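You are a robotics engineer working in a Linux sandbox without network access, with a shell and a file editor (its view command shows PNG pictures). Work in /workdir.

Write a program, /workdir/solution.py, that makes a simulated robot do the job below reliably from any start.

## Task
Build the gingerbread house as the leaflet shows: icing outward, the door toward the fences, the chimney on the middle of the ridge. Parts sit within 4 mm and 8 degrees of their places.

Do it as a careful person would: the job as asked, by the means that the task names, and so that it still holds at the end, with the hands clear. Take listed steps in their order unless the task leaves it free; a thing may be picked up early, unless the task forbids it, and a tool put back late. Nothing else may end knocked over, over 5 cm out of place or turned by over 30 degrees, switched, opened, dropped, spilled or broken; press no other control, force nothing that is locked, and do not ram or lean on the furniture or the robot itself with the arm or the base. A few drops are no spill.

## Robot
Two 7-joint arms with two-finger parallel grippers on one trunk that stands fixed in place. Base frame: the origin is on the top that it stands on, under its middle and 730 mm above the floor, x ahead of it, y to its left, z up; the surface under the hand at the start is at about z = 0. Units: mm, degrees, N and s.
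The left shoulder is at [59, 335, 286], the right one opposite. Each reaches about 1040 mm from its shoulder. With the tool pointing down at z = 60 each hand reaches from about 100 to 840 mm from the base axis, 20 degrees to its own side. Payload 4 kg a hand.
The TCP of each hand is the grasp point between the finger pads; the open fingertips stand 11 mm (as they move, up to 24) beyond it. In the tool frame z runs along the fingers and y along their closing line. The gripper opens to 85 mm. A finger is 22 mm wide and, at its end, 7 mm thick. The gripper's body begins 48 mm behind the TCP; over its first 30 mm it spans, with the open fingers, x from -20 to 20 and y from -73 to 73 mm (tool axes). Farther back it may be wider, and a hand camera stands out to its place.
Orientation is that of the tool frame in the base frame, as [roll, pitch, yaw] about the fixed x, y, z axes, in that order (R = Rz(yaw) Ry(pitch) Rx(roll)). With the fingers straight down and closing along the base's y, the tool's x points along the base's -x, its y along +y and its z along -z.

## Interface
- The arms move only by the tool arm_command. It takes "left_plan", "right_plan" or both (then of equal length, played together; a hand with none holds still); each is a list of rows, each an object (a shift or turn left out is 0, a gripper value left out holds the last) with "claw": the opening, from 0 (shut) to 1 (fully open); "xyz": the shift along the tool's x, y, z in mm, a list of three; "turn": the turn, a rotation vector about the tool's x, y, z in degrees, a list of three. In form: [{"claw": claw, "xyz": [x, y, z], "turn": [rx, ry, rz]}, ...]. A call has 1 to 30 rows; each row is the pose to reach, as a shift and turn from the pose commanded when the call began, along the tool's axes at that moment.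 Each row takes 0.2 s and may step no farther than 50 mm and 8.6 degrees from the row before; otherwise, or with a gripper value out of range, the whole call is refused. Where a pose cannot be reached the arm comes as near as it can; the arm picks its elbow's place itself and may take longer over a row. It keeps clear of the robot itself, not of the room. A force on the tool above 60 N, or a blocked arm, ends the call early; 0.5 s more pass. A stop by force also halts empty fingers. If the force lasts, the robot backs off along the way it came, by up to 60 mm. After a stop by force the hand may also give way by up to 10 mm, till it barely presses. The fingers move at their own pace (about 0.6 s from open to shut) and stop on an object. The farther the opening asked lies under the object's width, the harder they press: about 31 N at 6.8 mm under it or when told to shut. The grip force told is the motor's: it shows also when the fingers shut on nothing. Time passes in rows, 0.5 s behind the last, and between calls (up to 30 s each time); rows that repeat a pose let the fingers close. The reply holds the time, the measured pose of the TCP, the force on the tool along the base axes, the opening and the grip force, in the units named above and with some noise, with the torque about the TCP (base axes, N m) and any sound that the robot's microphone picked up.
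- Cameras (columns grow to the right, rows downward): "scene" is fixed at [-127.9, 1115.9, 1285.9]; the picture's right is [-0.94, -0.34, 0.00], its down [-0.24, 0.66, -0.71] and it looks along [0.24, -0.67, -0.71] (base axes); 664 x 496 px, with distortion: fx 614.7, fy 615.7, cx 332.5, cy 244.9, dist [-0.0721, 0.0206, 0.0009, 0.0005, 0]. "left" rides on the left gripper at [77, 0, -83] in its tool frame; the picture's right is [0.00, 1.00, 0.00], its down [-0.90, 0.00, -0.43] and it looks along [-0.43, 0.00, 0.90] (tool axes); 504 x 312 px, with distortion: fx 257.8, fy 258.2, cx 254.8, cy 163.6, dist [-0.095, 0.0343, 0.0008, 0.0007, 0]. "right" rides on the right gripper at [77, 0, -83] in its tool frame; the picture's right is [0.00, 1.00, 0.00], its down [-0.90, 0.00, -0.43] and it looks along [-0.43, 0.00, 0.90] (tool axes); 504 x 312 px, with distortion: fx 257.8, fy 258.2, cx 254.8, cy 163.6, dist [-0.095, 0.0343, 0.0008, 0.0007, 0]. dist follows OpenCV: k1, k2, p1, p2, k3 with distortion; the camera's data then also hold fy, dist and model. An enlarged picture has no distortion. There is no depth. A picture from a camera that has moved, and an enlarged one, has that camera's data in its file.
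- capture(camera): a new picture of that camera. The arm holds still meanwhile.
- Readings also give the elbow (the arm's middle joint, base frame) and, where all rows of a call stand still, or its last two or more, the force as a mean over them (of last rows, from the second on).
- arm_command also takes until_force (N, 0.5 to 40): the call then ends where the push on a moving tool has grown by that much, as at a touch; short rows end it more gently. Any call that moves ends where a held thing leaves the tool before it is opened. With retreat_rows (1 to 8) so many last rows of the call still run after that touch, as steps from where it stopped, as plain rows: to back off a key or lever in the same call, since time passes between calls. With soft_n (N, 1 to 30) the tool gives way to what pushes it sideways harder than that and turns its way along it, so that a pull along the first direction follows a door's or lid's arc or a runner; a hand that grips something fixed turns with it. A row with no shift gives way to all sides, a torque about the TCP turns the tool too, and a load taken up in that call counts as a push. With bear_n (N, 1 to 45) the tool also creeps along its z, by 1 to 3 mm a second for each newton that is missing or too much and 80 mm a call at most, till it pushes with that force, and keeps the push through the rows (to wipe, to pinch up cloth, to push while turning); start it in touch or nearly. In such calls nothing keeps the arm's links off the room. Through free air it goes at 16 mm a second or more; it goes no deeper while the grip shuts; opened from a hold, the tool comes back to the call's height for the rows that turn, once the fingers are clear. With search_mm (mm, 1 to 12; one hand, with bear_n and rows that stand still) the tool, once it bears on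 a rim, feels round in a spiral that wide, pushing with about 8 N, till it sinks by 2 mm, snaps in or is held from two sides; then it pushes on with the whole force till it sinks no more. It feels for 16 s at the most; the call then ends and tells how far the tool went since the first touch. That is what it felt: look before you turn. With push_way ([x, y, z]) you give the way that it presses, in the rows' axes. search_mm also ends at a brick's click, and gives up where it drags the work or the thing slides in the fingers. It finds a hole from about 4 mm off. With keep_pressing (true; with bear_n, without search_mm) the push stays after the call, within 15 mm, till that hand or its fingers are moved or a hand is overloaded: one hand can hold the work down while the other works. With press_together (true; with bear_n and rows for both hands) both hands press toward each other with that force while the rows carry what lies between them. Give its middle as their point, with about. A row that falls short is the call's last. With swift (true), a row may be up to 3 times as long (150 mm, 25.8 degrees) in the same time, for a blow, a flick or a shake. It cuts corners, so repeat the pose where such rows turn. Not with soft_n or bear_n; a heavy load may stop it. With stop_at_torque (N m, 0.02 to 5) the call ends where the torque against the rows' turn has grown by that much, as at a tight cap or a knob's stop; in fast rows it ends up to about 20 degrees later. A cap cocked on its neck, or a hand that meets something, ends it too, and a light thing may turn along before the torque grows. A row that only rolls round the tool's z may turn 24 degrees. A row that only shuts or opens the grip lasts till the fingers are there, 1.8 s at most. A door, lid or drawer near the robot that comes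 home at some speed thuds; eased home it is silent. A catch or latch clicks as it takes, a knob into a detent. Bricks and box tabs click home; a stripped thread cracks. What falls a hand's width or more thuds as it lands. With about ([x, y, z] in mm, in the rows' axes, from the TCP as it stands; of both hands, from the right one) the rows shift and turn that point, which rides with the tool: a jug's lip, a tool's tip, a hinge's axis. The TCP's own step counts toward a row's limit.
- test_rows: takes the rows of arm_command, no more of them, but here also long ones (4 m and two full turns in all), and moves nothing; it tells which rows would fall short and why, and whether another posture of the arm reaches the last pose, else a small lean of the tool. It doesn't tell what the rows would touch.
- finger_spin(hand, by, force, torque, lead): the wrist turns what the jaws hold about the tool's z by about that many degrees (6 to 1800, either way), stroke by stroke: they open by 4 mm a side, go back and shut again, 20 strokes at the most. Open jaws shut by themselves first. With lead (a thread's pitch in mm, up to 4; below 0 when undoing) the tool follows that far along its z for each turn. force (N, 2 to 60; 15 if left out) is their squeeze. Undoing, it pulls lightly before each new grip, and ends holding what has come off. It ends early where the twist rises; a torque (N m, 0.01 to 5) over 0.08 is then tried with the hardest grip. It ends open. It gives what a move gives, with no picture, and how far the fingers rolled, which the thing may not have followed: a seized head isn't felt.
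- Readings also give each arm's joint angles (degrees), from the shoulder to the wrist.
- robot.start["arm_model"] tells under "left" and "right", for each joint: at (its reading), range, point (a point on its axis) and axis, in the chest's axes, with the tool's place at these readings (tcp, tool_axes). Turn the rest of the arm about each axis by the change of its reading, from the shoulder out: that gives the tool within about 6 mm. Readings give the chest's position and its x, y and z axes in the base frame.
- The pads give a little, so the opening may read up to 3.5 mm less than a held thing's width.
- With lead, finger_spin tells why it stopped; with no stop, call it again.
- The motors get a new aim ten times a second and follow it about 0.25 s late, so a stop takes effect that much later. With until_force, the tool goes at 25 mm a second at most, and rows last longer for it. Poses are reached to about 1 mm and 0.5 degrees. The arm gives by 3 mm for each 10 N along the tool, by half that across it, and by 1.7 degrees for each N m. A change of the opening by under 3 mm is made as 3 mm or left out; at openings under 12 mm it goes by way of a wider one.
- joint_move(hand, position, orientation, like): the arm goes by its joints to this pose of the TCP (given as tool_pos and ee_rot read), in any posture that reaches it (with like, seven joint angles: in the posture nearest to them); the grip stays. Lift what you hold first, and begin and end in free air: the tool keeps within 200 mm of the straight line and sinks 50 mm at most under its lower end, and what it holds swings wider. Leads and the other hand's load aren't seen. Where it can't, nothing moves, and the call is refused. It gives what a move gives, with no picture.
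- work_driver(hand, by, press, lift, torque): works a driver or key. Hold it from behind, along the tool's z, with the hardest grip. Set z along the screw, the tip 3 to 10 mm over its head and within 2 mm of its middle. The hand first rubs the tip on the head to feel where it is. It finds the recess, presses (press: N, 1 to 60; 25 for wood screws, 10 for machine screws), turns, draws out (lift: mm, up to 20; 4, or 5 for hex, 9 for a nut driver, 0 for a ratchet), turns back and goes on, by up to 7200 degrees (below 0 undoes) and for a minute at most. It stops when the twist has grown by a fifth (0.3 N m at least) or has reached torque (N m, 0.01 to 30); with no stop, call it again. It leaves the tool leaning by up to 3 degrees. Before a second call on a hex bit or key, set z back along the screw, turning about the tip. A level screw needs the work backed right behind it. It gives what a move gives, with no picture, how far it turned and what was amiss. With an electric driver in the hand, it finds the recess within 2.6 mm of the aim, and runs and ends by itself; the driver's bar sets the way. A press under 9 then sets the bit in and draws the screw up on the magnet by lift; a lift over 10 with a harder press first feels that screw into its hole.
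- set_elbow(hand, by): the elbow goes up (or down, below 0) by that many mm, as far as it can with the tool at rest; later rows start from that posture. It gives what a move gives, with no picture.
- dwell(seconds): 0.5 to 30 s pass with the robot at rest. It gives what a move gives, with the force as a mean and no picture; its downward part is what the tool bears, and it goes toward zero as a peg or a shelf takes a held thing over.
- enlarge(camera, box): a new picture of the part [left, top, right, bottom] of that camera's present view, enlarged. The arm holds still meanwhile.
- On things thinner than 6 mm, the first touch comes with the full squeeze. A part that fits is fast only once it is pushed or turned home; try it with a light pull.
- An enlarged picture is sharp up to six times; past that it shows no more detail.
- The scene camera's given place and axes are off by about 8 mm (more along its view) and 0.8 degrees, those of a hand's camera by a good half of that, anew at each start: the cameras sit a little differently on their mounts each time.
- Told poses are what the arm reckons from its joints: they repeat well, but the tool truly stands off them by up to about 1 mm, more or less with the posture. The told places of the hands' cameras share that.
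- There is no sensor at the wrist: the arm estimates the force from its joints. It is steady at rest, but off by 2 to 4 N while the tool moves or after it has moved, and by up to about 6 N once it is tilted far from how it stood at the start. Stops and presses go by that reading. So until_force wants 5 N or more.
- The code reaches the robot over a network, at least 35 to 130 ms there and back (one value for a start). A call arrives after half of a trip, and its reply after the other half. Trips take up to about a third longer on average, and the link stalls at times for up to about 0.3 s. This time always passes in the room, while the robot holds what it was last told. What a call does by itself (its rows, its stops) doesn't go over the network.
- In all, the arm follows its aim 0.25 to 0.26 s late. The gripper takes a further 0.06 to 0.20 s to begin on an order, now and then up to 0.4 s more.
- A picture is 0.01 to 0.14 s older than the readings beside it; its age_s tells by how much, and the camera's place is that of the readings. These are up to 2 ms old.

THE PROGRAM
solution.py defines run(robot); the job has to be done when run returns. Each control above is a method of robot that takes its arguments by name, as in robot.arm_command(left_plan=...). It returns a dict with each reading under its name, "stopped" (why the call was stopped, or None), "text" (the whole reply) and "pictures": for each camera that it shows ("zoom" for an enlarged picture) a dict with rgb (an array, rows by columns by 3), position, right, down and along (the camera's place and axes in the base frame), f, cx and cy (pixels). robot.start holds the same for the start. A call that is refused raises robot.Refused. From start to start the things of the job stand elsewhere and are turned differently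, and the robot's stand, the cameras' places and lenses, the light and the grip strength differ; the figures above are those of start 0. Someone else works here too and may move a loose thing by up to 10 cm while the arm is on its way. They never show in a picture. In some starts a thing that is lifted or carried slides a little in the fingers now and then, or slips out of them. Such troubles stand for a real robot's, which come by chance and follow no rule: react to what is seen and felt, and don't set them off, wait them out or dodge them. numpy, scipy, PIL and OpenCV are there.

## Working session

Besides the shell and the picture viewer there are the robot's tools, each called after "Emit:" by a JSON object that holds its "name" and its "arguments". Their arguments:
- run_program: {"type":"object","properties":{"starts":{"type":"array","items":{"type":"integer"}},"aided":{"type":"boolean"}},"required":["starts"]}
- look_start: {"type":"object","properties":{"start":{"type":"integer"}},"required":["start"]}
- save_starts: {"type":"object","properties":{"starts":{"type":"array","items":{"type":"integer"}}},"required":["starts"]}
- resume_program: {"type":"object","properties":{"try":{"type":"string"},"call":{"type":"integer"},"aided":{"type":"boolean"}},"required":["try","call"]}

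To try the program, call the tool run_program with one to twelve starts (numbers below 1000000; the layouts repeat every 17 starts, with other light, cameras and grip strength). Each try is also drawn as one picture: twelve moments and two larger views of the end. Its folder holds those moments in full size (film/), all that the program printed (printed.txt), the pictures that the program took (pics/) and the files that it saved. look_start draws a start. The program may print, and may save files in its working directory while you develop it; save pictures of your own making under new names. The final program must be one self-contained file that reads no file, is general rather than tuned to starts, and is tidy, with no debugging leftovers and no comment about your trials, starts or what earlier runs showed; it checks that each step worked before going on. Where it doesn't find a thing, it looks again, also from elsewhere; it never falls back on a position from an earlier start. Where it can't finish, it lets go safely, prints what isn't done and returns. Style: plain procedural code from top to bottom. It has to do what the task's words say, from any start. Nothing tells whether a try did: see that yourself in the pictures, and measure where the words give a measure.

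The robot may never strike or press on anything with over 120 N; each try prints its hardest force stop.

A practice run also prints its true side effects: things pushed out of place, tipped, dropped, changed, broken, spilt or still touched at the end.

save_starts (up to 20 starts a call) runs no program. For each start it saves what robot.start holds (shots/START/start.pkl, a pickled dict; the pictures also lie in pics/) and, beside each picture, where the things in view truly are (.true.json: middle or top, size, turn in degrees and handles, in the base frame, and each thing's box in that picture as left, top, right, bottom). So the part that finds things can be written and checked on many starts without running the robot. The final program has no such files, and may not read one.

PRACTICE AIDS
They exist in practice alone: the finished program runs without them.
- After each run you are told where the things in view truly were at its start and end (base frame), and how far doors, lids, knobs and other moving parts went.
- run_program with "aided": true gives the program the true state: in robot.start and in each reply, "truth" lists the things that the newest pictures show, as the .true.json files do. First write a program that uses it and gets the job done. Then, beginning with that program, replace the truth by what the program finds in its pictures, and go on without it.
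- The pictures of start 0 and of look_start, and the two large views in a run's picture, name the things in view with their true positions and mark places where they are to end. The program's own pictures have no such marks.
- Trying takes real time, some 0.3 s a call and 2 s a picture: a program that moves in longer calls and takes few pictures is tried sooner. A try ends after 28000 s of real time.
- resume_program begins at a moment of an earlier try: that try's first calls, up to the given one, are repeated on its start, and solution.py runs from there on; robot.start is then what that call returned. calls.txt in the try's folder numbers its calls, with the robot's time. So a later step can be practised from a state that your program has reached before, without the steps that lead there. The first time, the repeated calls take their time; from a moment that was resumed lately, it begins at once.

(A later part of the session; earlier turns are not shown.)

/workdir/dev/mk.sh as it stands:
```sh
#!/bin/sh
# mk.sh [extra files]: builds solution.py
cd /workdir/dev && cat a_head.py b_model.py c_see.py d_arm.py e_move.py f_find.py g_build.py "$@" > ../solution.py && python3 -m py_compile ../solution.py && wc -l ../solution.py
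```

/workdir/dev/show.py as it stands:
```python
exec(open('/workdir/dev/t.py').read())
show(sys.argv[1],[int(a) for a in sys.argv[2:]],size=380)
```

```bash
cd /workdir && dev/mk.sh; sed -n '/== right fir/,/== lamp/p' runs/051_start4009/log.txt | sed 's/  */ /g' | cut -c1-185 | head -32
```

```text
1817 ../solution.py
 603 == right fir call 387 real 617
 616 confirm True v[164, 165] n8 sure 0.57 moved [ 1.2 -0.4 2.5 -0.3 0.6 1.1] true [307, -300, 53] yaw -90 tilt 0 err [-0.8 1.6 2.1]
 616 grip right w 7 lean 15 yaw -89
 622 still True v166 [-0.1 -0.1 -0. -0.1 0.1 -0.1] true [307, -300, 53] yaw -90 tilt 0 err [-0.9 1.5 2.1]
 627 still True v167 [ 0.1 0. 0. 0. -0. 0.2] true [307, -300, 53] yaw -90 tilt 0 err [-0.8 1.5 2.1]
 631 squeeze True 7 aside -0.1>0.1 6.2:6.7/0.8 6.0:6.7/2.1
 641 held v[168, 169] n1 sure 0.74 moved [-0.3 -0.9 -1.1 0.8 -0.4 -0.3] | goal [ 0.3 -0.9 65.2 0.7 -0.6 -0.1] true [231, -80, 125] yaw -91 tilt 1 err [-0.9 0.6 1.9]
 645 held v[170, 171] n1 sure 0.72 moved [ 0.6 -0.7 0.4 -0.4 -0.2 0.6] | goal [ 0.4 -1.1 18.6 -0.4 -0.2 0.4] true [231, -79, 78] yaw -91 tilt 0 err [-0.5 0.1 2.3]
 646 held v[172, 173] n1 sure 0.71 moved [ 0.5 -0.1 0.4 -0.2 -0. 0.3] | goal [-0.5 0. 18. -0.2 0.2 0.3] true [231, -78, 77] yaw -91 tilt 1 err [-1.1 0.1 2.8]
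 646 lined True [-0.5 0. 0. -0.2 0.2 0.3]
 648 held v[174, 175] n1 sure 0.71 moved [ 0.5 -0.9 1.4 -0.6 -0.3 0.3] | goal [ 1.5 -0.9 11.4 -0.7 -0.2 0.7] true [232, -78, 69] yaw -91 tilt 1 err [-0.4 -0.5 4.2]
 650 held v[176, 177] n1 sure 0.69 moved [ 0.3 0.8 2.6 1.5 -0.2 -0.1] | goal [ 1.6 -0. 3.1 0.8 -0.5 0.6] true [232, -78, 61] yaw -91 tilt 0 err [-0.5 -0.7 3.8]
 650 sink right fir False [ 1.6 -0. 3.1 0.8 -0.5 0.6] 2.0
 652 held v[178, 179] n1 sure 0.71 moved [-0.8 0.4 -2. -0.1 -0.2 -0.5] | goal [ 0.3 0.4 20.5 0.8 -0.5 0.1] true [231, -78, 80] yaw -91 tilt 0 err [-0.8 -0.2 2.3]
 653 held v[180, 181] n1 sure 0.68 moved [ 0.2 -0.3 -0.1 -0. -0.1 0.1] | goal [ 0.6 0.1 18.4 0. 0.1 0.1] true [232, -77, 77] yaw -91 tilt 1 err [-1.1 -0.9 3.2]
 653 lined True [-0.4 0.1 0.4 0. 0.1 0.1]
 655 held v[182, 183] n1 sure 0.70 moved [ 0.5 -0.6 1.4 -0. 0. 0.2] | goal [ 1.7 -0.2 10.1 -0. 0.1 0.3] true [232, -77, 68] yaw -91 tilt 1 err [ 0. -1.2 3.8]
 657 held v[184, 185] n1 sure 0.70 moved [0. 0.1 2. 0.1 0.4 0.1] | goal [ 1.7 -0.1 3.2 0.1 0.5 0.4] true [232, -77, 61] yaw -91 tilt 1 err [ 0.3 -1.2 3.9]
 657 sink right fir False [ 1.7 -0.1 3.2 0.1 0.5 0.4] 1.8
 658 held v[186, 187] n1 sure 0.72 moved [-0.9 0.9 -1.5 0.4 0.1 -0.5] | goal [ 0.9 0.7 19.9 0.6 0.6 -0.1] true [232, -77, 79] yaw -91 tilt 1 err [-0.5 -0.7 2.6]
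 660 held v[188, 189] n1 sure 0.70 moved [-0.1 -0.4 -0.2 -0.4 -0. 0. ] | goal [-1.6 -0.3 17.7 -0.5 0. -0.2] true [230, -78, 77] yaw -91 tilt 1 err [-1.3 0.1 2.4]
 660 lined True [-0.6 -0.3 -0.3 -0.5 0. -0.2]
 662 held v[190, 191] n1 sure 0.69 moved [ 0.4 -0. 5.3 0.8 0.7 0.7] | goal [-1. 0.1 16.1 0.3 0.8 0.5] true [230, -77, 75] yaw -91 tilt 0 err [-0.2 -1.1 2.9]
 662 sink right fir False [-1. 0.1 16.1 0.3 0.8 0.5] 2.1
 663 held v[192, 193] n1 sure 0.68 moved [-0.7 0.8 -0.7 -0. -0.2 -0.6] | goal [-2.1 0.4 22.3 0.2 0.7 -0.1] true [230, -78, 82] yaw -91 tilt 0 err [-1.4 0.2 2. ]
 664 held v[194, 195] n1 sure 0.71 moved [ 0.1 -0.5 -0. 0. -0.1 -0.1] | goal [-0.3 0.8 17.9 -0.1 0.2 -0.1] true [231, -77, 78] yaw -91 tilt 0 err [-0.9 -0.2 1.7]
 664 lined True [-0.3 -0.3 -0.1 -0.1 0.2 -0.1]
 666 held v[196, 197] n1 sure 0.69 moved [ 0.5 -0.5 1.2 -0.1 0.2 0.4] | goal [ 0.8 0.3 10.4 -0.1 0.4 0.2] true [231, -77, 69] yaw -91 tilt 1 err [ 0.3 -0.7 3.1]
 666 #453 arm_command ['stopped in row 6 (right hand): the force on the tool changed by as much as was asked; the commanded pose now l']
 668 held v[198, 199] n1 sure 0.67 moved [-0. -0.3 -0.9 -0.1 -0.1 0. ] | goal [ 1. -0.6 2.7 -0.3 0.1 0.3] true [231, -78, 62] yaw -91 tilt 1 err [ 0.3 -0.4 2.5]
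 668 sink right fir False [ 1. -0.6 2.7 -0.3 0.1 0.3] 1.9
 670 held v[200, 201] n1 sure 0.72 moved [-0.3 -0. -2.1 -0.3 0. -0.4] | goal [-0.4 -0.3 16.1 -0.4 0.1 -0.1] true [231, -78, 75] yaw -91 tilt 1 err [-1.1 -0.1 2.8]
```

```bash
cd /workdir && md5sum solution.py dev/final_v3.py | cut -c1-40; L=runs/051_start4009/log.txt; grep "calibrate" $L | sed 's/  */ /g' | cut -c1-170; grep -h "calibrate" runs/049_start221/log.txt runs/049_start3042/log.txt | sed 's/  */ /g' | cut -c1-170; grep "confirm\|sits" $L | sed 's/  */ /g; s/moved \[[^]]*\]//' | cut -c1-140 | head -22; python3 dev/show.py 051_start4009 164 165 176 177 >/dev/null 2>&1; python3 -c "
import cv2; im=cv2.imread('/tmp/m.png'); print(im.shape)"
```

```text
0ff15e28e9291f78f93bf81f735d0f41  soluti
0ff15e28e9291f78f93bf81f735d0f41  dev/fi
 34 calibrate right 0.84 [ 1.7 -1.2 1.6 0. -0.5 0.7] [280.2 19.4 37. -0. 0. -0.7] true [282, 20, 23] yaw -90 tilt 0 err [-1.8 -0.6 3. ]
 78 calibrate left 0.96 [ 2.2 -2.4 -4.2 -0.1 0.1 -0. ] [281.9 19.7 33.6 -0. 0. -0.3] true [282, 20, 23] yaw -90 tilt 0 err [-0.1 -0.3 -0.4]
 23 calibrate right 0.99 [ 2.7 -5.9 -7.9 -0.4 -0.2 -0.4] [332.4 -29.4 33.9 0. -0. 0. ] true [332, -30, 23] yaw -90 tilt 0 err [ 0.4 0.7 -0.1]
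 65 calibrate left 1.00 [ 5.8 0.7 3.8 0.3 0.2 -0.1] [331.6 -29.6 33.7 0. -0. 0.1] true [332, -30, 23] yaw -90 tilt 0 err [-0.4 0.4 -0.3]
 24 calibrate right 1.00 [-1.2 3.1 -2.4 0. -0.4 -0.1] [330.9 19.5 34.9 -0. 0.1 -0.2] true [332, 20, 23] yaw -90 tilt 0 err [-1.1 -0.5 0.9]
 66 calibrate left 0.97 [ 2.3 1.6 9. 0. -0.2 -0.1] [331.6 19.9 34.7 -0. 0. -0.2] true [332, 20, 23] yaw -90 tilt 0 err [-0.4 -0.1 0.7]
 128 confirm True v[30, 31] n1 sure 0.73  true [420, 290, 76] yaw -90 tilt 0 err [ 2.2 -0.4 -0.2]
 165 sits door gable True [1.5 0.3] v[42, 43] n1 sure 0.92  true [265, 20, 84] yaw -90 tilt 0 err [1.1 0.7 0. ]
 178 confirm True v[44, 45] n1 sure 0.86  true [422, -250, 76] yaw -90 tilt 0 err [-0.9 0. 1.7]
 232 sits window gable True [0.5 0.7] v[56, 57] n1 sure 0.92  true [367, 19, 84] yaw 90 tilt 0 err [-0.6 -0.6 1.2]
 243 confirm True v[58, 59] n1 sure 0.88  true [362, 280, 49] yaw -90 tilt 0 err [ 0.5 -0.2 -0.7]
 310 sits left wall True [0.7 0.6] v[88, 89] n1 sure 0.94  true [317, 76, 57] yaw 180 tilt 0 err [-0.8 -0.2 0.1]
 319 confirm True v[90, 91] n1 sure 0.80  true [362, -240, 49] yaw -90 tilt 0 err [0.4 0.6 2.8]
 365 sits right wall True [0.6 0.8] v[108, 109] n1 sure 0.98  true [317, -36, 57] yaw 0 tilt 0 err [-1.7 -1.5 0.4]
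 397 sits door gable True [1.2 0.5] v[110, 111, 112, 113] n1 sure 0.77  true [265, 20, 84] yaw -90 tilt 0 err [ 1.6 -0.2 0.1]
 397 sits window gable True [0.8 0.3] v[110, 111, 112, 113] n1 sure 0.77  true [367, 19, 84] yaw 90 tilt 0 err [-0.9 -0.8 0.7]
 397 sits left wall True [1.4 0.7] v[110, 111, 112, 113] n1 sure 0.77  true [317, 76, 57] yaw 180 tilt 0 err [-1.2 -1.1 -0. ]
 397 sits right wall True [1.2 0.8] v[110, 111, 112, 113] n1 sure 0.80  true [317, -36, 57] yaw 0 tilt 0 err [-0.7 -0.7 0. ]
 408 confirm True v[114, 115] n1 sure 0.95  true [221, 323, 25] yaw -172 tilt 0 err [ 0.2 -0.1 -0.7]
 442 sits left roof True [1.4 0.6] v[124, 125] n1 sure 0.87  true [318, 64, 127] yaw 89 tilt 40 err [-1.1 -0.9 0.6]
 453 confirm True v[126, 127] n1 sure 0.82  true [201, -249, 25] yaw 106 tilt 0 err [0. 0.3 1.1]
 486 sits right roof True [0.4 0.6] v[136, 137] n1 sure 0.83  true [317, -24, 127] yaw 89 tilt 40 err [-1.4 -0.3 1.6]
 498 confirm True v[138, 139] n1 sure 0.91  true [368, 409, 36] yaw -64 tilt 0 err [-0.1 0.3 -1.3]
 536 sits chimney True [1.7 3. ] v[148, 149] n1 sure 0.86  true [317, 20, 170] yaw -91 tilt 0 err [ 0.3 -0.5 0.1]
 549 confirm True v[150, 151] n8 sure 0.50  true [307, 340, 53] yaw -90 tilt 0 err [ 0.3 0.3 -0.1]
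 603 sits left fir True [1.4 1.4] v[162, 163] n1 sure 0.68  true [232, 117, 61] yaw -89 tilt 0 err [0.1 0.4 2. ]
 616 confirm True v[164, 165] n8 sure 0.57  true [307, -300, 53] yaw -90 tilt 0 err [-0.8 1.6 2.1]
 735 confirm False v[236] n8 sure 0.00  true [251, -86, 61] yaw -86 tilt 3 err [ 2.1 -1.6 -8.6]
(760, 1520, 3)
```

View /tmp/m.png

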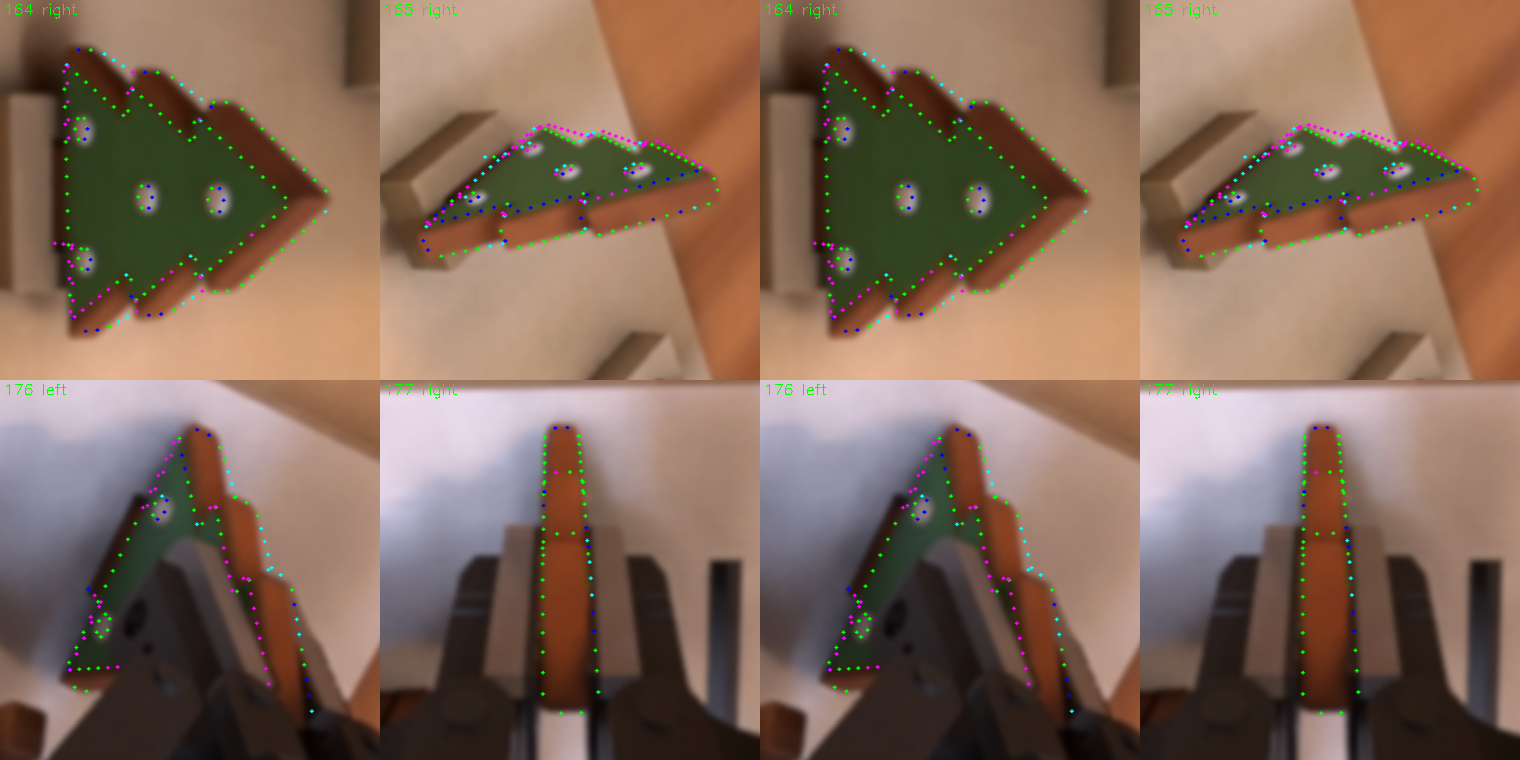

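```bash
cd /workdir && md5sum solution.py dev/final_v3.py && wc -l dev/*.py | tail -30 && grep -n "^def " dev/f_find.py dev/c_see.py
```

```text
0ff15e28e9291f78f93bf81f735d0f41  solution.py
0ff15e28e9291f78f93bf81f735d0f41  dev/final_v3.py
     6 dev/q0.py
    17 dev/q1.py
    15 dev/q2.py
    11 dev/q3.py
    10 dev/q4.py
    24 dev/rect.py
    13 dev/rep.py
    26 dev/seg.py
    14 dev/shadow.py
     2 dev/show.py
    25 dev/sq.py
    16 dev/sqstat.py
    21 dev/st1.py
     7 dev/st2.py
   101 dev/t.py
    21 dev/thick.py
    15 dev/tr.py
    10 dev/v1.py
    15 dev/v2.py
    31 dev/vis.py
     8 dev/x0.py
    21 dev/x1.py
    16 dev/x2.py
    27 dev/x3.py
    28 dev/z_drop.py
   123 dev/z_log.py
    16 dev/z_ref.py
    27 dev/z_sq.py
     3 dev/z_state.py
  8998 total
dev/f_find.py:5:def robot_balls():
dev/f_find.py:9:def view_of(hand, picture):
dev/f_find.py:15:def eye_of(hand, T):
dev/f_find.py:19:def snap(hand, point=None, radius=0.):
dev/f_find.py:33:def go_look(hand, point, merit, reaches=(260, 330), rolls=range(0, 360, 45)):
dev/f_find.py:52:def look_along(hand, point, around, rise, reach, rolls=range(0, 360, 45)):
dev/f_find.py:58:def insight(kind, T, eye, solids, balls):
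dev/f_find.py:68:def look_at(hand, kind, T, solids, eyes=(), balls=None):
dev/f_find.py:76:def close_up(hand, kind, T):
dev/f_find.py:80:def anchored(view, solids):
dev/f_find.py:88:def agreement(kind, T, views, solids, share):
dev/f_find.py:93:def sunk(kind, T):
dev/f_find.py:100:def best_fit(piece, starts, views, slack, about=None):
dev/f_find.py:115:def find_base():
dev/f_find.py:132:def calibrate_camera(hand):
dev/f_find.py:146:def survey(hand, turned=0):
dev/f_find.py:156:def upright(kind, T):
dev/f_find.py:161:def rack_under(kind, T):
dev/f_find.py:166:def laid_out(kind):
dev/f_find.py:175:def anyhow(kind, floors=(BOARD - 2,)):
dev/f_find.py:182:def likely(kind, rests, views, region):
dev/f_find.py:196:def work_space():
dev/f_find.py:202:def found_at(piece, T):
dev/f_find.py:209:def nearer_hand(point):
dev/f_find.py:213:def square_at(kind, T, reach):
dev/f_find.py:218:def guesses(kind, T, views, solids):
dev/f_find.py:226:def confirm(piece, T):
dev/f_find.py:242:def look_around(hand, point):
dev/f_find.py:251:def search(piece):
dev/f_find.py:271:def locate(piece):
dev/f_find.py:287:def take_stock(views):
dev/c_see.py:4:def make_view(picture, hand, balls):
dev/c_see.py:24:def project(K, camera, points):
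dev/c_see.py:30:def sample(image, pixels):
dev/c_see.py:35:def soft(x, low, high):
dev/c_see.py:40:def tints(rgb, hand):
dev/c_see.py:52:def solids_of(kind, T):
dev/c_see.py:56:def middle(kind, T):
dev/c_see.py:60:def hidden(points, view, solids):
dev/c_see.py:80:def facing_edges(kind, eye):
dev/c_see.py:93:def match(kind, T, view, solids, reach):
dev/c_see.py:149:def misses(rows, T, K, camera):
dev/c_see.py:154:def settle(residuals, weights, slack, x, scale):
dev/c_see.py:164:def fit(kind, T, views, solids, slack=(8, 8, 8, 8, 8, 8), reaches=(6, 4, 2.5, 1.5, 1.5), about=None):
dev/c_see.py:187:def calibrate(hand, views, base):
dev/c_see.py:212:def white_balance(hand, views, base):
dev/c_see.py:223:def tint_map(view):
dev/c_see.py:240:def uncovered(view, solids):
dev/c_see.py:255:def unexplained(view, solids):
dev/c_see.py:267:def template(kind, T, eye):
dev/c_see.py:287:def sweep(kind, rests, views, solids, region, count):
dev/c_see.py:332:def looks_right(kind, T, views, solids):
dev/c_see.py:352:def resting(kind, tip, floor, yaws):
```

```bash
cd /workdir && cat dev/f_find.py
```

```text
# ---------------------------------------------------------------- looking

def robot_balls():
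    return np.vstack([STAND, *map(arm_balls, SIDE)])


def view_of(hand, picture):
    """A view from a hand's camera, whose told places lie steadily beside those that follow from the tool's."""
    S['strays'][hand].append(picture['position'] - put(tool(hand), CAMERA))
    return make_view({**picture, 'position': picture['position'] - np.mean(S['strays'][hand], 0)}, hand, robot_balls())


def eye_of(hand, T):
    return T @ S['eye'][hand] @ step_of(S['mount'][hand])


def snap(hand, point=None, radius=0.):
    """A view from a hand's camera: the whole picture, or what lies within radius of a point, enlarged."""
    if point is not None:
        lens, p = S['robot'].start['pictures'][hand], put(inv(eye_of(hand, tool(hand))), point)
        slant, size = p[:2] / max(p[2], 20), np.array(lens['rgb'].shape[1::-1])
        bend = np.polyval([lens['dist'][1], lens['dist'][0], 1], min(slant @ slant, 1.5))
        half = np.minimum(max(radius * lens['f'] / max(p[2], 20), 42), size / 2)
        mid = np.clip(slant * bend * lens['f'] + [lens['cx'], lens['cy']], half, size - half)
        if half[0] < size[0] * .4:
            box = np.r_[mid - half, mid + half].round().astype(int).tolist()
            return view_of(hand, S['robot'].enlarge(camera=hand, box=box)['pictures']['zoom'])
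    return view_of(hand, S['robot'].capture(camera=hand)['pictures'][hand])


def go_look(hand, point, merit, reaches=(260, 330), rolls=range(0, 360, 45)):
    """Takes a hand's camera to the free place around a point that has the most merit for the least travel."""
    now, mount, options = np.array(S['reading'][hand + '_joint angles']), turn(x=-12) @ inv(S['eye'][hand]), []
    for reach, rise, around in product(reaches, (25, 40, 55, 70, 84), range(0, 360, 20)):
        sight = shift(*point) @ turn(z=around) @ turn(y=90 + rise) @ shift(z=-reach)
        poses = [sight @ turn(z=roll) @ mount for roll in rolls]
        poses = [(T, q) for T in poses for q in [forward(hand, T)] if q is not None]
        if poses:
            worth = merit(sight[:3, 3])
            options += [(np.abs(q - now).max() / 250 - worth, T, q) for T, q in poses]
    scene = riding_on(hand), standing(), rest_of_robot(hand)
    free = (T for _, T, q in sorted(options, key=lambda o: o[0]) if gaps(hand, [q], *scene)[0] > 30)
    for i, T in enumerate(islice(free, 16)):
        stops = route(hand, T, 300 if i % 4 == 3 else 40)
        if stops:
            return follow(hand, stops)
    raise Hitch('no free place to look from')


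def look_along(hand, point, around, rise, reach, rolls=range(0, 360, 45)):
    """Looks at a point as nearly as can be in the given direction."""
    way = (turn(z=around) @ turn(y=90 + rise))[:3, 2]
    go_look(hand, point, lambda eye: -angle(point - eye, way) / 10, [reach], rolls)


def insight(kind, T, eye, solids, balls):
    """How much a view from eye would tell about each of a piece's shifts and turns."""
    m = MODELS[kind]
    E, local, across = (a[::2] for a in facing_edges(kind, put(inv(T), eye)))
    lifted = local + np.where(E[:, 12:13] == OUTLINE, across * .8, E[:, 6:9] * .5)
    seen = ~hidden(put(T, lifted), {'camera': shift(*eye), 'balls': balls}, solids_of(kind, T) + solids)
    J = np.c_[across, np.cross(local - m['mid'], across) / m['radius']][seen]
    return J.T @ J * min(1, 250 / np.linalg.norm(eye - T[:3, 3]))


def look_at(hand, kind, T, solids, eyes=(), balls=None):
    """Goes where a piece shows best, given the places that it is already seen from."""
    balls = np.vstack([STAND, arm_balls(OTHER[hand])]) if balls is None else balls
    solids = [(s, at) for s, at in solids if np.linalg.norm(at[:3, 3] - T[:3, 3]) < 260]
    known = np.eye(6) + sum(insight(kind, T, eye, solids, balls) for eye in eyes)
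    go_look(hand, middle(kind, T), lambda eye: np.linalg.slogdet(known + insight(kind, T, eye, solids, balls))[1] / 4)


def close_up(hand, kind, T):
    return snap(hand, middle(kind, T), MODELS[kind]['radius'] + 30)


def anchored(view, solids):
    """Corrects a view's camera so that the base shows just where it is taken to be."""
    slack = 1.2, 1.2, 1.2, .2, .2, .2
    seen = fit('base', S['bases'][view['hand']], [view], solids[1:], slack, (4, 2.5, 1.5), view['camera'])[0]
    view['camera'] = S['base'] @ inv(seen) @ view['camera']
    return view


def agreement(kind, T, views, solids, share):
    """How sure a fit is, from 0 to 1. Colours change with the light, so they count less where the edges fit well."""
    return share * max(soft(looks_right(kind, T, views, solids), 0, .5), soft(share, .7, 1))


def sunk(kind, T):
    """How far a pose would take a piece into the table or under the floor of the base's slots."""
    skin = moved_balls(T, MODELS[kind]['skin'])
    over_base = (np.abs(put(inv(S['base']), skin[:, :3])[:, :2]) < [100, 122]).all(1)
    return (over_base * (BOARD + 8) + skin[:, 3] - skin[:, 2]).max()


def best_fit(piece, starts, views, slack, about=None):
    """Fits a piece from one start after another until a fit is good. Gives the best pose and how sure it is."""
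    kind, solids, best = piece['kind'], standing(piece), (None, -1.)
    for T in starts:
        T, share, count = fit(kind, T @ piece['dent'], views, solids, slack, about=about)
        sure = agreement(kind, T, views, solids, share) * soft(count, 5, 25) * soft(sunk(kind, T), 6, 2.5)
        if sure > best[1] + .1:
            best = T @ inv(piece['dent']), sure
        if best[1] > .65:
            break
    return best


# ---------------------------------------------------------------- finding

def find_base():
    """Finds the base in the first pictures, or else from higher up and farther out."""
    views = [view_of(hand, S['robot'].start['pictures'][hand]) for hand in SIDE]
    rests = resting('base', np.eye(4), BOARD, range(0, 360, 4))
    for move in (shift(-90, 0, 80), shift(-50, 0, 80), shift(x=180), None):
        for _, T in sweep('base', rests, views, [], (150, 600, -225, 225), 4):
            fits = [fit('base', T, [v], [], (15, 15, 10, 1, 1, 5), (14, 8, 5, 3, 2, 1.5)) for v in views]
            T, share, count = max(fits, key=lambda f: f[1] * min(f[2], 200))
            if share > .8 and count > 100:
                return shift(*T[:2, 3], BOARD + 22) @ turn(z=np.degrees(np.arctan2(T[1, 0], T[0, 0])))
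        if move is not None:
            for hand in SIDE:
                glide(hand, move @ S['aim'][hand], 30)
            views = [snap(hand) for hand in SIDE]
    raise Hitch('the base is nowhere to be seen')


def calibrate_camera(hand):
    """Looks at the base from several sides. Gives the base as this hand sees it."""
    views = []
    for sides in (((0, 55), (60, 84), (100, 55), (180, 70), (260, 70)), ((220, 55), (140, 70), (40, 55))):
        for around, rise in sides:
            look_along(hand, S['base'][:3, 3], around * SIDE[hand], rise, 300, [90])
            views.append(snap(hand))
        white_balance(hand, views, S['base'])
        base, share = calibrate(hand, views, S['base'])
        if share > .6:
            return base
    raise Hitch('the %s camera does not show the base well enough' % hand)


def survey(hand, turned=0):
    """Views of a hand's half of the work space."""
    side, views = SIDE[hand], []
    for x, y, around, rise in ((-100, 180, 180, 84), (-110, 370, 180, 84), (75, 265, 15, 55)):
        point = put(S['base'], [x, y * side, -10])
        look_along(hand, point, (around + turned) * side, rise, 340)
        views += [snap(hand), snap(hand, point, 130)]
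    return views


def upright(kind, T):
    """Whether a piece stands in a rack or a slot."""
    return kind in FOOT and T[2, 2] > .98


def rack_under(kind, T):
    s = block(oblong(-10, 10, -FOOT[kind] - 7, FOOT[kind] + 7), 0, 14, WHITE, 0)
    return [(s, T @ s['at'])]


def laid_out(kind):
    """The poses in which a piece may be waiting."""
    if kind == 'roof':
        return resting(kind, np.eye(4), BOARD - 4, range(0, 180, 5))
    if kind == 'chimney':
        return resting(kind, np.eye(4), BOARD, range(0, 180, 15)) + resting(kind, turn(x=90), 2, range(0, 360, 10))
    return resting(kind, np.eye(4), BOARD, [apart(np.eye(4), S['base'])[5]])


def anyhow(kind, floors=(BOARD - 2,)):
    """The poses in which a piece may be found after it has fallen or been moved."""
    tips = TIPS.get(kind, [turn(y=90), turn(y=-90)])
    return laid_out(kind) + [T for tip, floor in product(tips, floors)
                             for T in resting(kind, tip, floor, range(0, 360, 8))]


def likely(kind, rests, views, region):
    """The likeliest poses of a piece in some views, one to a place, each with a rating, the best first."""
    solids, found, kept = standing(), [], []
    for score, T in sweep(kind, rests, views, solids, region, 18):
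        racked = upright(kind, T)
        near = solids + (rack_under(kind, T) if racked else [])
        T, share, _ = fit(kind, T, views, near, (8, 8, .5, .5, .5, 3) if racked else (8, 8, 6, 8, 8, 8))
        found.append((10 * score * share * looks_right(kind, T, views, near), T))
    for rating, T in sorted(found, key=lambda f: -f[0]):
        if all(np.linalg.norm(middle(kind, T) - middle(kind, K)) > 32 for _, K in kept):
            kept.append((rating, T))
    return kept


def work_space():
    """The region (x0, x1, y0, y1) around the base in which pieces are sought."""
    x, y = S['base'][:2, 3]
    return x - 250, x + 175, y - 450, y + 450


def found_at(piece, T):
    """Notes a piece's pose, and the rack that it stands in."""
    piece['T'] = T
    if upright(piece['kind'], T) and T[2, 3] < BOARD + 4:
        piece['rack'] = rack_under(piece['kind'], T)


def nearer_hand(point):
    return 'left' if point[1] > 0 else 'right'


def square_at(kind, T, reach):
    x, y, _ = middle(kind, T)
    return x - reach, x + reach, y - reach, y + reach


def guesses(kind, T, views, solids):
    """Poses to start a fit from: the given one, those beside it, and what a search around it turns up."""
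    for d in ((0, 0, 0), (6, 0, 0), (-6, 0, 0), (0, 6, 0), (0, -6, 0)):
        yield shift(*d) @ T
    for _, found in sweep(kind, anyhow(kind, FLOORS), views, solids, square_at(kind, T, 74), 3):
        yield found


def confirm(piece, T):
    """Looks closely whether a piece is at or near a pose. If so, sets its pose and gives the views."""
    kind, solids, views = piece['kind'], standing(piece), []
    hand = nearer_hand(middle(kind, T))
    park(OTHER[hand])
    jaws(hand, 85)
    for enough in (.3, .4):
        look_at(hand, kind, T, solids, [v['camera'][:3, 3] for v in views])
        views.append(close_up(hand, kind, T))
        T, sure = best_fit(piece, guesses(kind, T, views, solids), views, (6, 6, 6, 8, 8, 8))
        if sure < enough:
            return None
    found_at(piece, T)
    return views


def look_around(hand, point):
    """Views of what lies around a point on the board."""
    views = []
    for way, rise in ((180, 84), (60 * SIDE[hand], 55)):
        look_along(hand, point, way, rise, 340)
        views += [snap(hand), snap(hand, point, 130)]
    return views


def search(piece):
    """Searches for a piece, first around where it was last seen. Gives close views of it, or None."""
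    kind, last, found = piece['kind'], piece['last seen'], []
    first = nearer_hand(middle(kind, last))
    for hand, turned, enough in ((first, None, 1), (first, 0, 1), (OTHER[first], 0, .5), (first, 70, .5),
                                 (OTHER[first], 70, .15)):
        park(OTHER[hand])
        jaws(hand, 85)
        if turned is None:
            views = look_around(hand, middle(kind, last) * [1, 1, 0] + BOARD * UP)
            found += likely(kind, anyhow(kind, FLOORS), views, square_at(kind, last, 149))
        else:
            found += likely(kind, anyhow(kind), survey(hand, turned), work_space())
        found.sort(key=lambda f: -f[0])
        for _ in range(3):
            views = found and found[0][0] > enough and confirm(piece, found.pop(0)[1])
            if views:
                return views


def locate(piece):
    """Makes sure where a piece is; while that is unknown, the arms keep high. Gives close views of it."""
    views = piece['T'] is not None and confirm(piece, piece['T'])
    if not views:
        if piece['T'] is not None:
            piece['last seen'], piece['T'] = piece['T'], None
        unseen, S['unseen'] = S['unseen'], True
        try:
            views = search(piece)
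        finally:
            S['unseen'] = unseen
    if not views:
        raise Hitch('it is nowhere to be seen')
    return views


def take_stock(views):
    """Gives each piece the pose that the views suggest, of two alike the one on its side; checks those in doubt."""
    for kind in ('roof', 'wall', 'door gable', 'window gable', 'fir', 'lamp', 'fence', 'chimney'):
        pieces, found = [p for p in S['pieces'] if p['kind'] == kind], likely(kind, laid_out(kind), views, work_space())
        rival = max([.3] + [rating for rating, _ in found[len(pieces):]])
        chosen = sorted(found[:len(pieces)], key=lambda f: -f[1][1, 3])
        for piece, (_, T) in zip(pieces, chosen):
            found_at(piece, T)
        for piece, (rating, _) in zip(pieces, chosen + [(0, None)] * 2):
            try:
                if rating < 2 * rival:
                    locate(piece)
            except Hitch as hitch:
                print('%s: %s' % (piece['name'], hitch))
```

```bash
cd /workdir && cat dev/c_see.py | sed -n 1,222p
```

```text
# ---------------------------------------------------------------- pictures

def make_view(picture, hand, balls):
    """A picture without distortion, with its camera and the balls that stand for the robot at that moment."""
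    f, cx, cy = picture['f'], picture['cx'] - .5, picture['cy'] - .5
    K = np.array([[f, 0, cx], [0, picture.get('fy', f), cy], [0, 0, 1]])
    image = np.ascontiguousarray(picture['rgb'])
    inside = np.ones(image.shape[:2], np.uint8)
    if picture.get('dist') is not None:
        size = (int(image.shape[1] * 2.15), int(image.shape[0] * 2.15))
        lens, K = K, np.array([[2 * f, 0, size[0] / 2], [0, 2 * f, size[1] / 2], [0, 0, 1]])
        maps = cv2.initUndistortRectifyMap(lens, np.array(picture['dist'], float), None, K, size, cv2.CV_32FC1)
        image = cv2.remap(image, *maps, cv2.INTER_CUBIC, borderMode=cv2.BORDER_REPLICATE)
        inside = cv2.remap(inside, *maps, cv2.INTER_NEAREST)
    told = shift(*picture['position'])
    u, _, v = np.linalg.svd(np.array([picture['right'], picture['down'], picture['along']], float).T)
    told[:3, :3] = u @ v
    inside = cv2.erode(inside, np.ones((9, 9), np.uint8), borderValue=0)
    return dict(image=cv2.GaussianBlur(image, (0, 0), .8), inside=inside, K=K, told=told, hand=hand, balls=balls,
                camera=told @ step_of(S['mount'][hand]))


def project(K, camera, points):
    """The pixels and depths of points in a camera."""
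    p = put(inv(camera), points) @ K.T
    return p[..., :2] / np.maximum(p[..., 2:], 1e-3), p[..., 2]


def sample(image, pixels):
    pixels = np.clip(pixels, -1e4, 1e4).astype(np.float32)
    return cv2.remap(image, pixels.reshape(len(pixels), -1, 2), None, cv2.INTER_LINEAR)


def soft(x, low, high):
    """Goes from 0 at low to 1 at high."""
    return np.clip((x - low) / (high - low), 0, 1)


def tints(rgb, hand):
    """How much each pixel looks like gingerbread, icing, red, green and yellow candy."""
    r, g, b = np.moveaxis(rgb.astype(np.float32) * S['balance'][hand] + np.float32(3), -1, 0)
    red, warm = (r - g) / (r + g), (g - b) / (g + b)
    lit = soft(r + g + b, 30, 60)
    candy, sour = soft(red - warm, .14, .28), soft(red - warm, -.16, -.3)
    return np.stack([soft(1.5 * red - .5 * warm, .09, .27) * (1 - candy) * (1 - sour) * lit,
                     soft(red + warm, .2, .08) * soft(r + g + b, 150, 260),
                     candy * lit, soft(red, .04, -.05) * soft(warm, .12, .22) * lit,
                     sour * soft(red, .02, .06) * soft(red, .32, .2)], -1)


def solids_of(kind, T):
    return [(s, T @ s['at']) for s in MODELS[kind]['slabs']]


def middle(kind, T):
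    return put(T, MODELS[kind]['mid'])


def hidden(points, view, solids):
    """Which points the solids or the robot hide from the camera."""
    eye = view['camera'][:3, 3]
    reach = np.linalg.norm(eye - points, axis=1)
    rays = (eye - points) / reach[:, None]
    to = view['balls'][:, :3] - points[:, None]
    t = np.einsum('nbk,nk->nb', to, rays)
    out = ((t > 0) & (t < reach[:, None]) & ((to * to).sum(-1) - t * t < view['balls'][:, 3] ** 2)).any(1)
    for s, T in solids:
        p, d = put(inv(T), points), rays @ T[:3, :3]
        ends = (s['box'][:, None] - p) / np.where(np.abs(d) < 1e-6, 1e-6, d)
        near, far = np.maximum(ends.min(0).max(1), 0), np.minimum(ends.max(0).min(1), reach)
        i = np.flatnonzero((far - near > .3) & ~out)
        if len(i):
            t = near[i, None] + (far - near)[i, None] * np.linspace(.05, .95, 8)
            q = (p[i, None] + d[i, None] * t[..., None]).reshape(-1, 3)
            out[i] = (slab_gap(s, q).reshape(len(i), -1) < -.15).any(1)
    return out


def facing_edges(kind, eye):
    """The model's edges that show from eye, their places and the way that leads out across each."""
    E = MODELS[kind]['edges']
    sight = unit(eye - E[:, :3])
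    f1, f2 = (sight * E[:, 6:9]).sum(1), (sight * E[:, 9:12]).sum(1)
    keep = np.where(E[:, 12] == OUTLINE, f1 * f2 < 0, f1 > .25) & (np.abs((sight * E[:, 3:6]).sum(1)) < .9)
    E = E[keep]
    across = unit(np.cross(sight[keep], E[:, 3:6]))
    outward = E[:, 9:12] + E[:, 6:9] * (E[:, 12:13] == OUTLINE)
    across *= np.where((across * outward).sum(1) < 0, -1, 1)[:, None]
    return E, E[:, :3] + E[:, 14:15] * across, across


def match(kind, T, view, solids, reach):
    """Seeks each visible edge of a model within reach of where it should lie in a picture.

    Gives rows of the model's point, the edge's normal in the picture, where along that normal it was found,
    mm per pixel, and how sure that is (0 where nothing was found).
    """
    E, local, across = facing_edges(kind, put(inv(T), view['camera'][:3, 3]))
    P = put(T, local)
    pixel, depth = project(view['K'], view['camera'], P)
    keep = (depth > 40) & (sample(view['inside'], pixel)[:, 0] > 0) if len(P) else np.zeros(0, bool)
    if keep.any():
        lifted = local + np.where(E[:, 12:13] == OUTLINE, across * .8, E[:, 6:9] * .5)
        keep[keep] = ~hidden(put(T, lifted[keep]), view, solids_of(kind, T) + solids)
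    if keep.sum() < 3:
        return np.zeros((0, 8))
    E, local, P, pixel, depth, across = E[keep], local[keep], P[keep], pixel[keep], depth[keep], across[keep]
    tangent = unit(project(view['K'], view['camera'], P + E[:, 3:6] @ T[:3, :3].T)[0] - pixel)
    normal = tangent @ [[0, 1], [-1, 0]]
    outward = project(view['K'], view['camera'], P + across @ T[:3, :3].T)[0] - pixel
    normal *= np.sign((outward * normal).sum(1))[:, None]
    scale = depth / view['K'][0, 0]
    pitch = max(.15, np.median(scale) * .6)
    side = int(round(max(1.3, 2.6 * np.median(scale)) / pitch))
    n = int(np.ceil(reach / pitch)) + 2 * side
    offsets = np.arange(-n, n + 1) * pitch
    line = pixel[:, None] + normal[:, None] * (offsets / scale[:, None])[..., None]
    rgb = np.mean([sample(view['image'], line + (tangent * a / scale[:, None])[:, None]) for a in (-.7, 0, .7)], 0)
    rgb = gaussian_filter1d(rgb, 1., axis=1)
    rows, colour = np.arange(len(E)), E[:, 13].astype(int)
    every = tints(rgb, view['hand'])
    tint, brown = every[rows, :, colour], every[..., BROWN]
    in_shade = (np.isin(colour, (RED, YELLOW))[:, None] * brown
                + ((colour == WHITE) & (E[:, 12] == OUTLINE))[:, None] * (1 - brown))
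    inner, outer = soft(np.roll(tint + .4 * in_shade, side, 1), .1, .6), np.roll(tint, -side, 1)
    level = np.log(rgb + 12)
    jump = np.roll(level, side, 1) - np.roll(level, -side, 1)
    contrast = np.linalg.norm(jump, axis=-1) + 2 * np.abs(jump[..., 0] - jump[..., 1])
    shape = np.linalg.norm(np.gradient(rgb, axis=1), axis=-1)
    strength = soft(contrast, .08, .6) * inner * (1 - np.where(colour == BROWN, .5, .8)[:, None] * outer)
    pale = (colour == WHITE) & (E[:, 12] != STRIPE)
    shape[pale] = -np.gradient(rgb[pale, :, 2], axis=1)
    strength[pale] = (soft(jump[..., 2], .04, .3) * inner)[pale]
    thin = E[:, 12] == STRIPE
    wide = int(round(side * .6 + 1.1 / pitch))
    blue = gaussian_filter1d(rgb[thin, :, 2], .6 / pitch, axis=1)
    shape[thin] = 2 * blue - np.roll(blue, wide, 1) - np.roll(blue, -wide, 1)
    beside = np.maximum(np.roll(blue, wide, 1), np.roll(blue, -wide, 1))
    strength[thin] = soft(np.log((blue + 12) / (beside + 12)), .04, .3)
    peak = (shape >= np.roll(shape, 1, 1)) & (shape > np.roll(shape, -1, 1)) & (np.abs(offsets) <= reach)
    peak &= shape > .45 * np.max([np.roll(shape, k, 1) for k in range(-side, side + 1)], 0)
    best = np.argmax(peak * strength * (1 - .5 * (offsets / reach) ** 2), 1).clip(1, 2 * n - 1)
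    a, b, c = shape[rows, best - 1], shape[rows, best], shape[rows, best + 1]
    found = offsets[best] + pitch * np.clip(.5 * (a - c) / np.minimum(a - 2 * b + c, -1e-6), -.5, .5)
    return np.c_[local, normal, (pixel * normal).sum(1) + found / scale, scale, (peak * strength)[rows, best]]


def misses(rows, T, K, camera):
    """How far, in mm, the model's edges lie from those found."""
    return ((project(K, camera, put(T, rows[:, :3]))[0] * rows[:, 3:5]).sum(1) - rows[:, 5]) * rows[:, 6]


def settle(residuals, weights, slack, x, scale):
    """Robust Gauss-Newton steps from x; slack tells how far each unknown is expected to lie from 0."""
    for _ in range(4):
        r = residuals(x)
        J = np.array([residuals(x + .01 * e) - r for e in np.eye(len(x))]).T / .01
        w = weights / (1 + (r / scale) ** 2) ** 2 / (2 * scale) ** 2
        x = x - np.linalg.solve(J.T @ (J * w[:, None]) + np.diag(1 / slack ** 2), J.T @ (w * r) + x / slack ** 2)
    return x


def fit(kind, T, views, solids, slack=(8, 8, 8, 8, 8, 8), reaches=(6, 4, 2.5, 1.5, 1.5), about=None):
    """Fits a model's pose to pictures. Gives the pose, the share of its visible edges found there, and their number.

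    slack is along and about the axes of the pose `about`, by default the base frame's axes at the model's middle.
    """
    about = shift(*put(T, MODELS[kind]['mid'])) if about is None else about
    rest, x = inv(about) @ T, np.zeros(6)
    for reach in reaches:
        found = [(match(kind, T, v, solids, reach), v) for v in views]
        found = [(rows, v) for rows, v in found if len(rows)]
        if not found:
            return T, 0., 0
        every = np.vstack([rows for rows, _ in found])

        def residuals(x):
            pose = about @ step_of(x) @ rest
            return np.concatenate([misses(rows, pose, v['K'], v['camera']) for rows, v in found])

        x = settle(residuals, every[:, 7] / (.5 + every[:, 6]) ** 2, np.array(slack, float), x, reach / 2.5)
        T = about @ step_of(x) @ rest
    return T, float(np.mean(soft(every[:, 7], 0, .3) * soft(np.abs(residuals(x)), 1.3, .6))), len(every)


def calibrate(hand, views, base):
    """Finds how a hand's camera sits on its mount, and the base, from several views of the base."""
    x = np.r_[S['mount'][hand], np.zeros(6), np.zeros(3 * len(views))]
    slack = np.r_[[5] * 3, [.8] * 3, 20, 20, 10, .05, .05, 10, [.15] * 3 * len(views)]

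    def camera(x, i):
        return shift(*x[12 + 3 * i:15 + 3 * i]) @ views[i]['told'] @ step_of(x[:6])

    for reach in (12, 8, 5, 3, 2, 1.5):
        for i, v in enumerate(views):
            v['camera'] = camera(x, i)
        found = [match('base', base @ step_of(x[6:12]), v, [], reach) for v in views]

        def residuals(x):
            pose = base @ step_of(x[6:12])
            return np.concatenate([misses(rows, pose, views[i]['K'], camera(x, i)) for i, rows in enumerate(found)])

        weights = np.concatenate([rows[:, 7] for rows in found])
        x = settle(residuals, weights, slack, x, reach / 2.5)
    S['mount'][hand] = x[:6]
    for v in views:
        v['camera'] = v['told'] @ step_of(x[:6])
    return base @ step_of(x[6:12]), np.mean((weights > .2) & (np.abs(residuals(x)) < .8))


def white_balance(hand, views, base):
    """Takes the colour cast of a hand's camera from the white top of the base."""
    marks = MODELS['base']['marks']
    top = put(base, marks[marks[:, 6] == WHITE, :3])
    rgb = np.vstack([sample(v['image'], project(v['K'], v['camera'], top)[0])[:, 0] for v in views]).astype(float)
    rgb = rgb[rgb.min(1) > 60]
    rgb = rgb[rgb.max(1) <= max(250, np.percentile(rgb.max(1), 20))]
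    cast = np.median(rgb / rgb.mean(1, keepdims=True), 0)
    S['balance'][hand] = (1 / cast).astype(np.float32)
```

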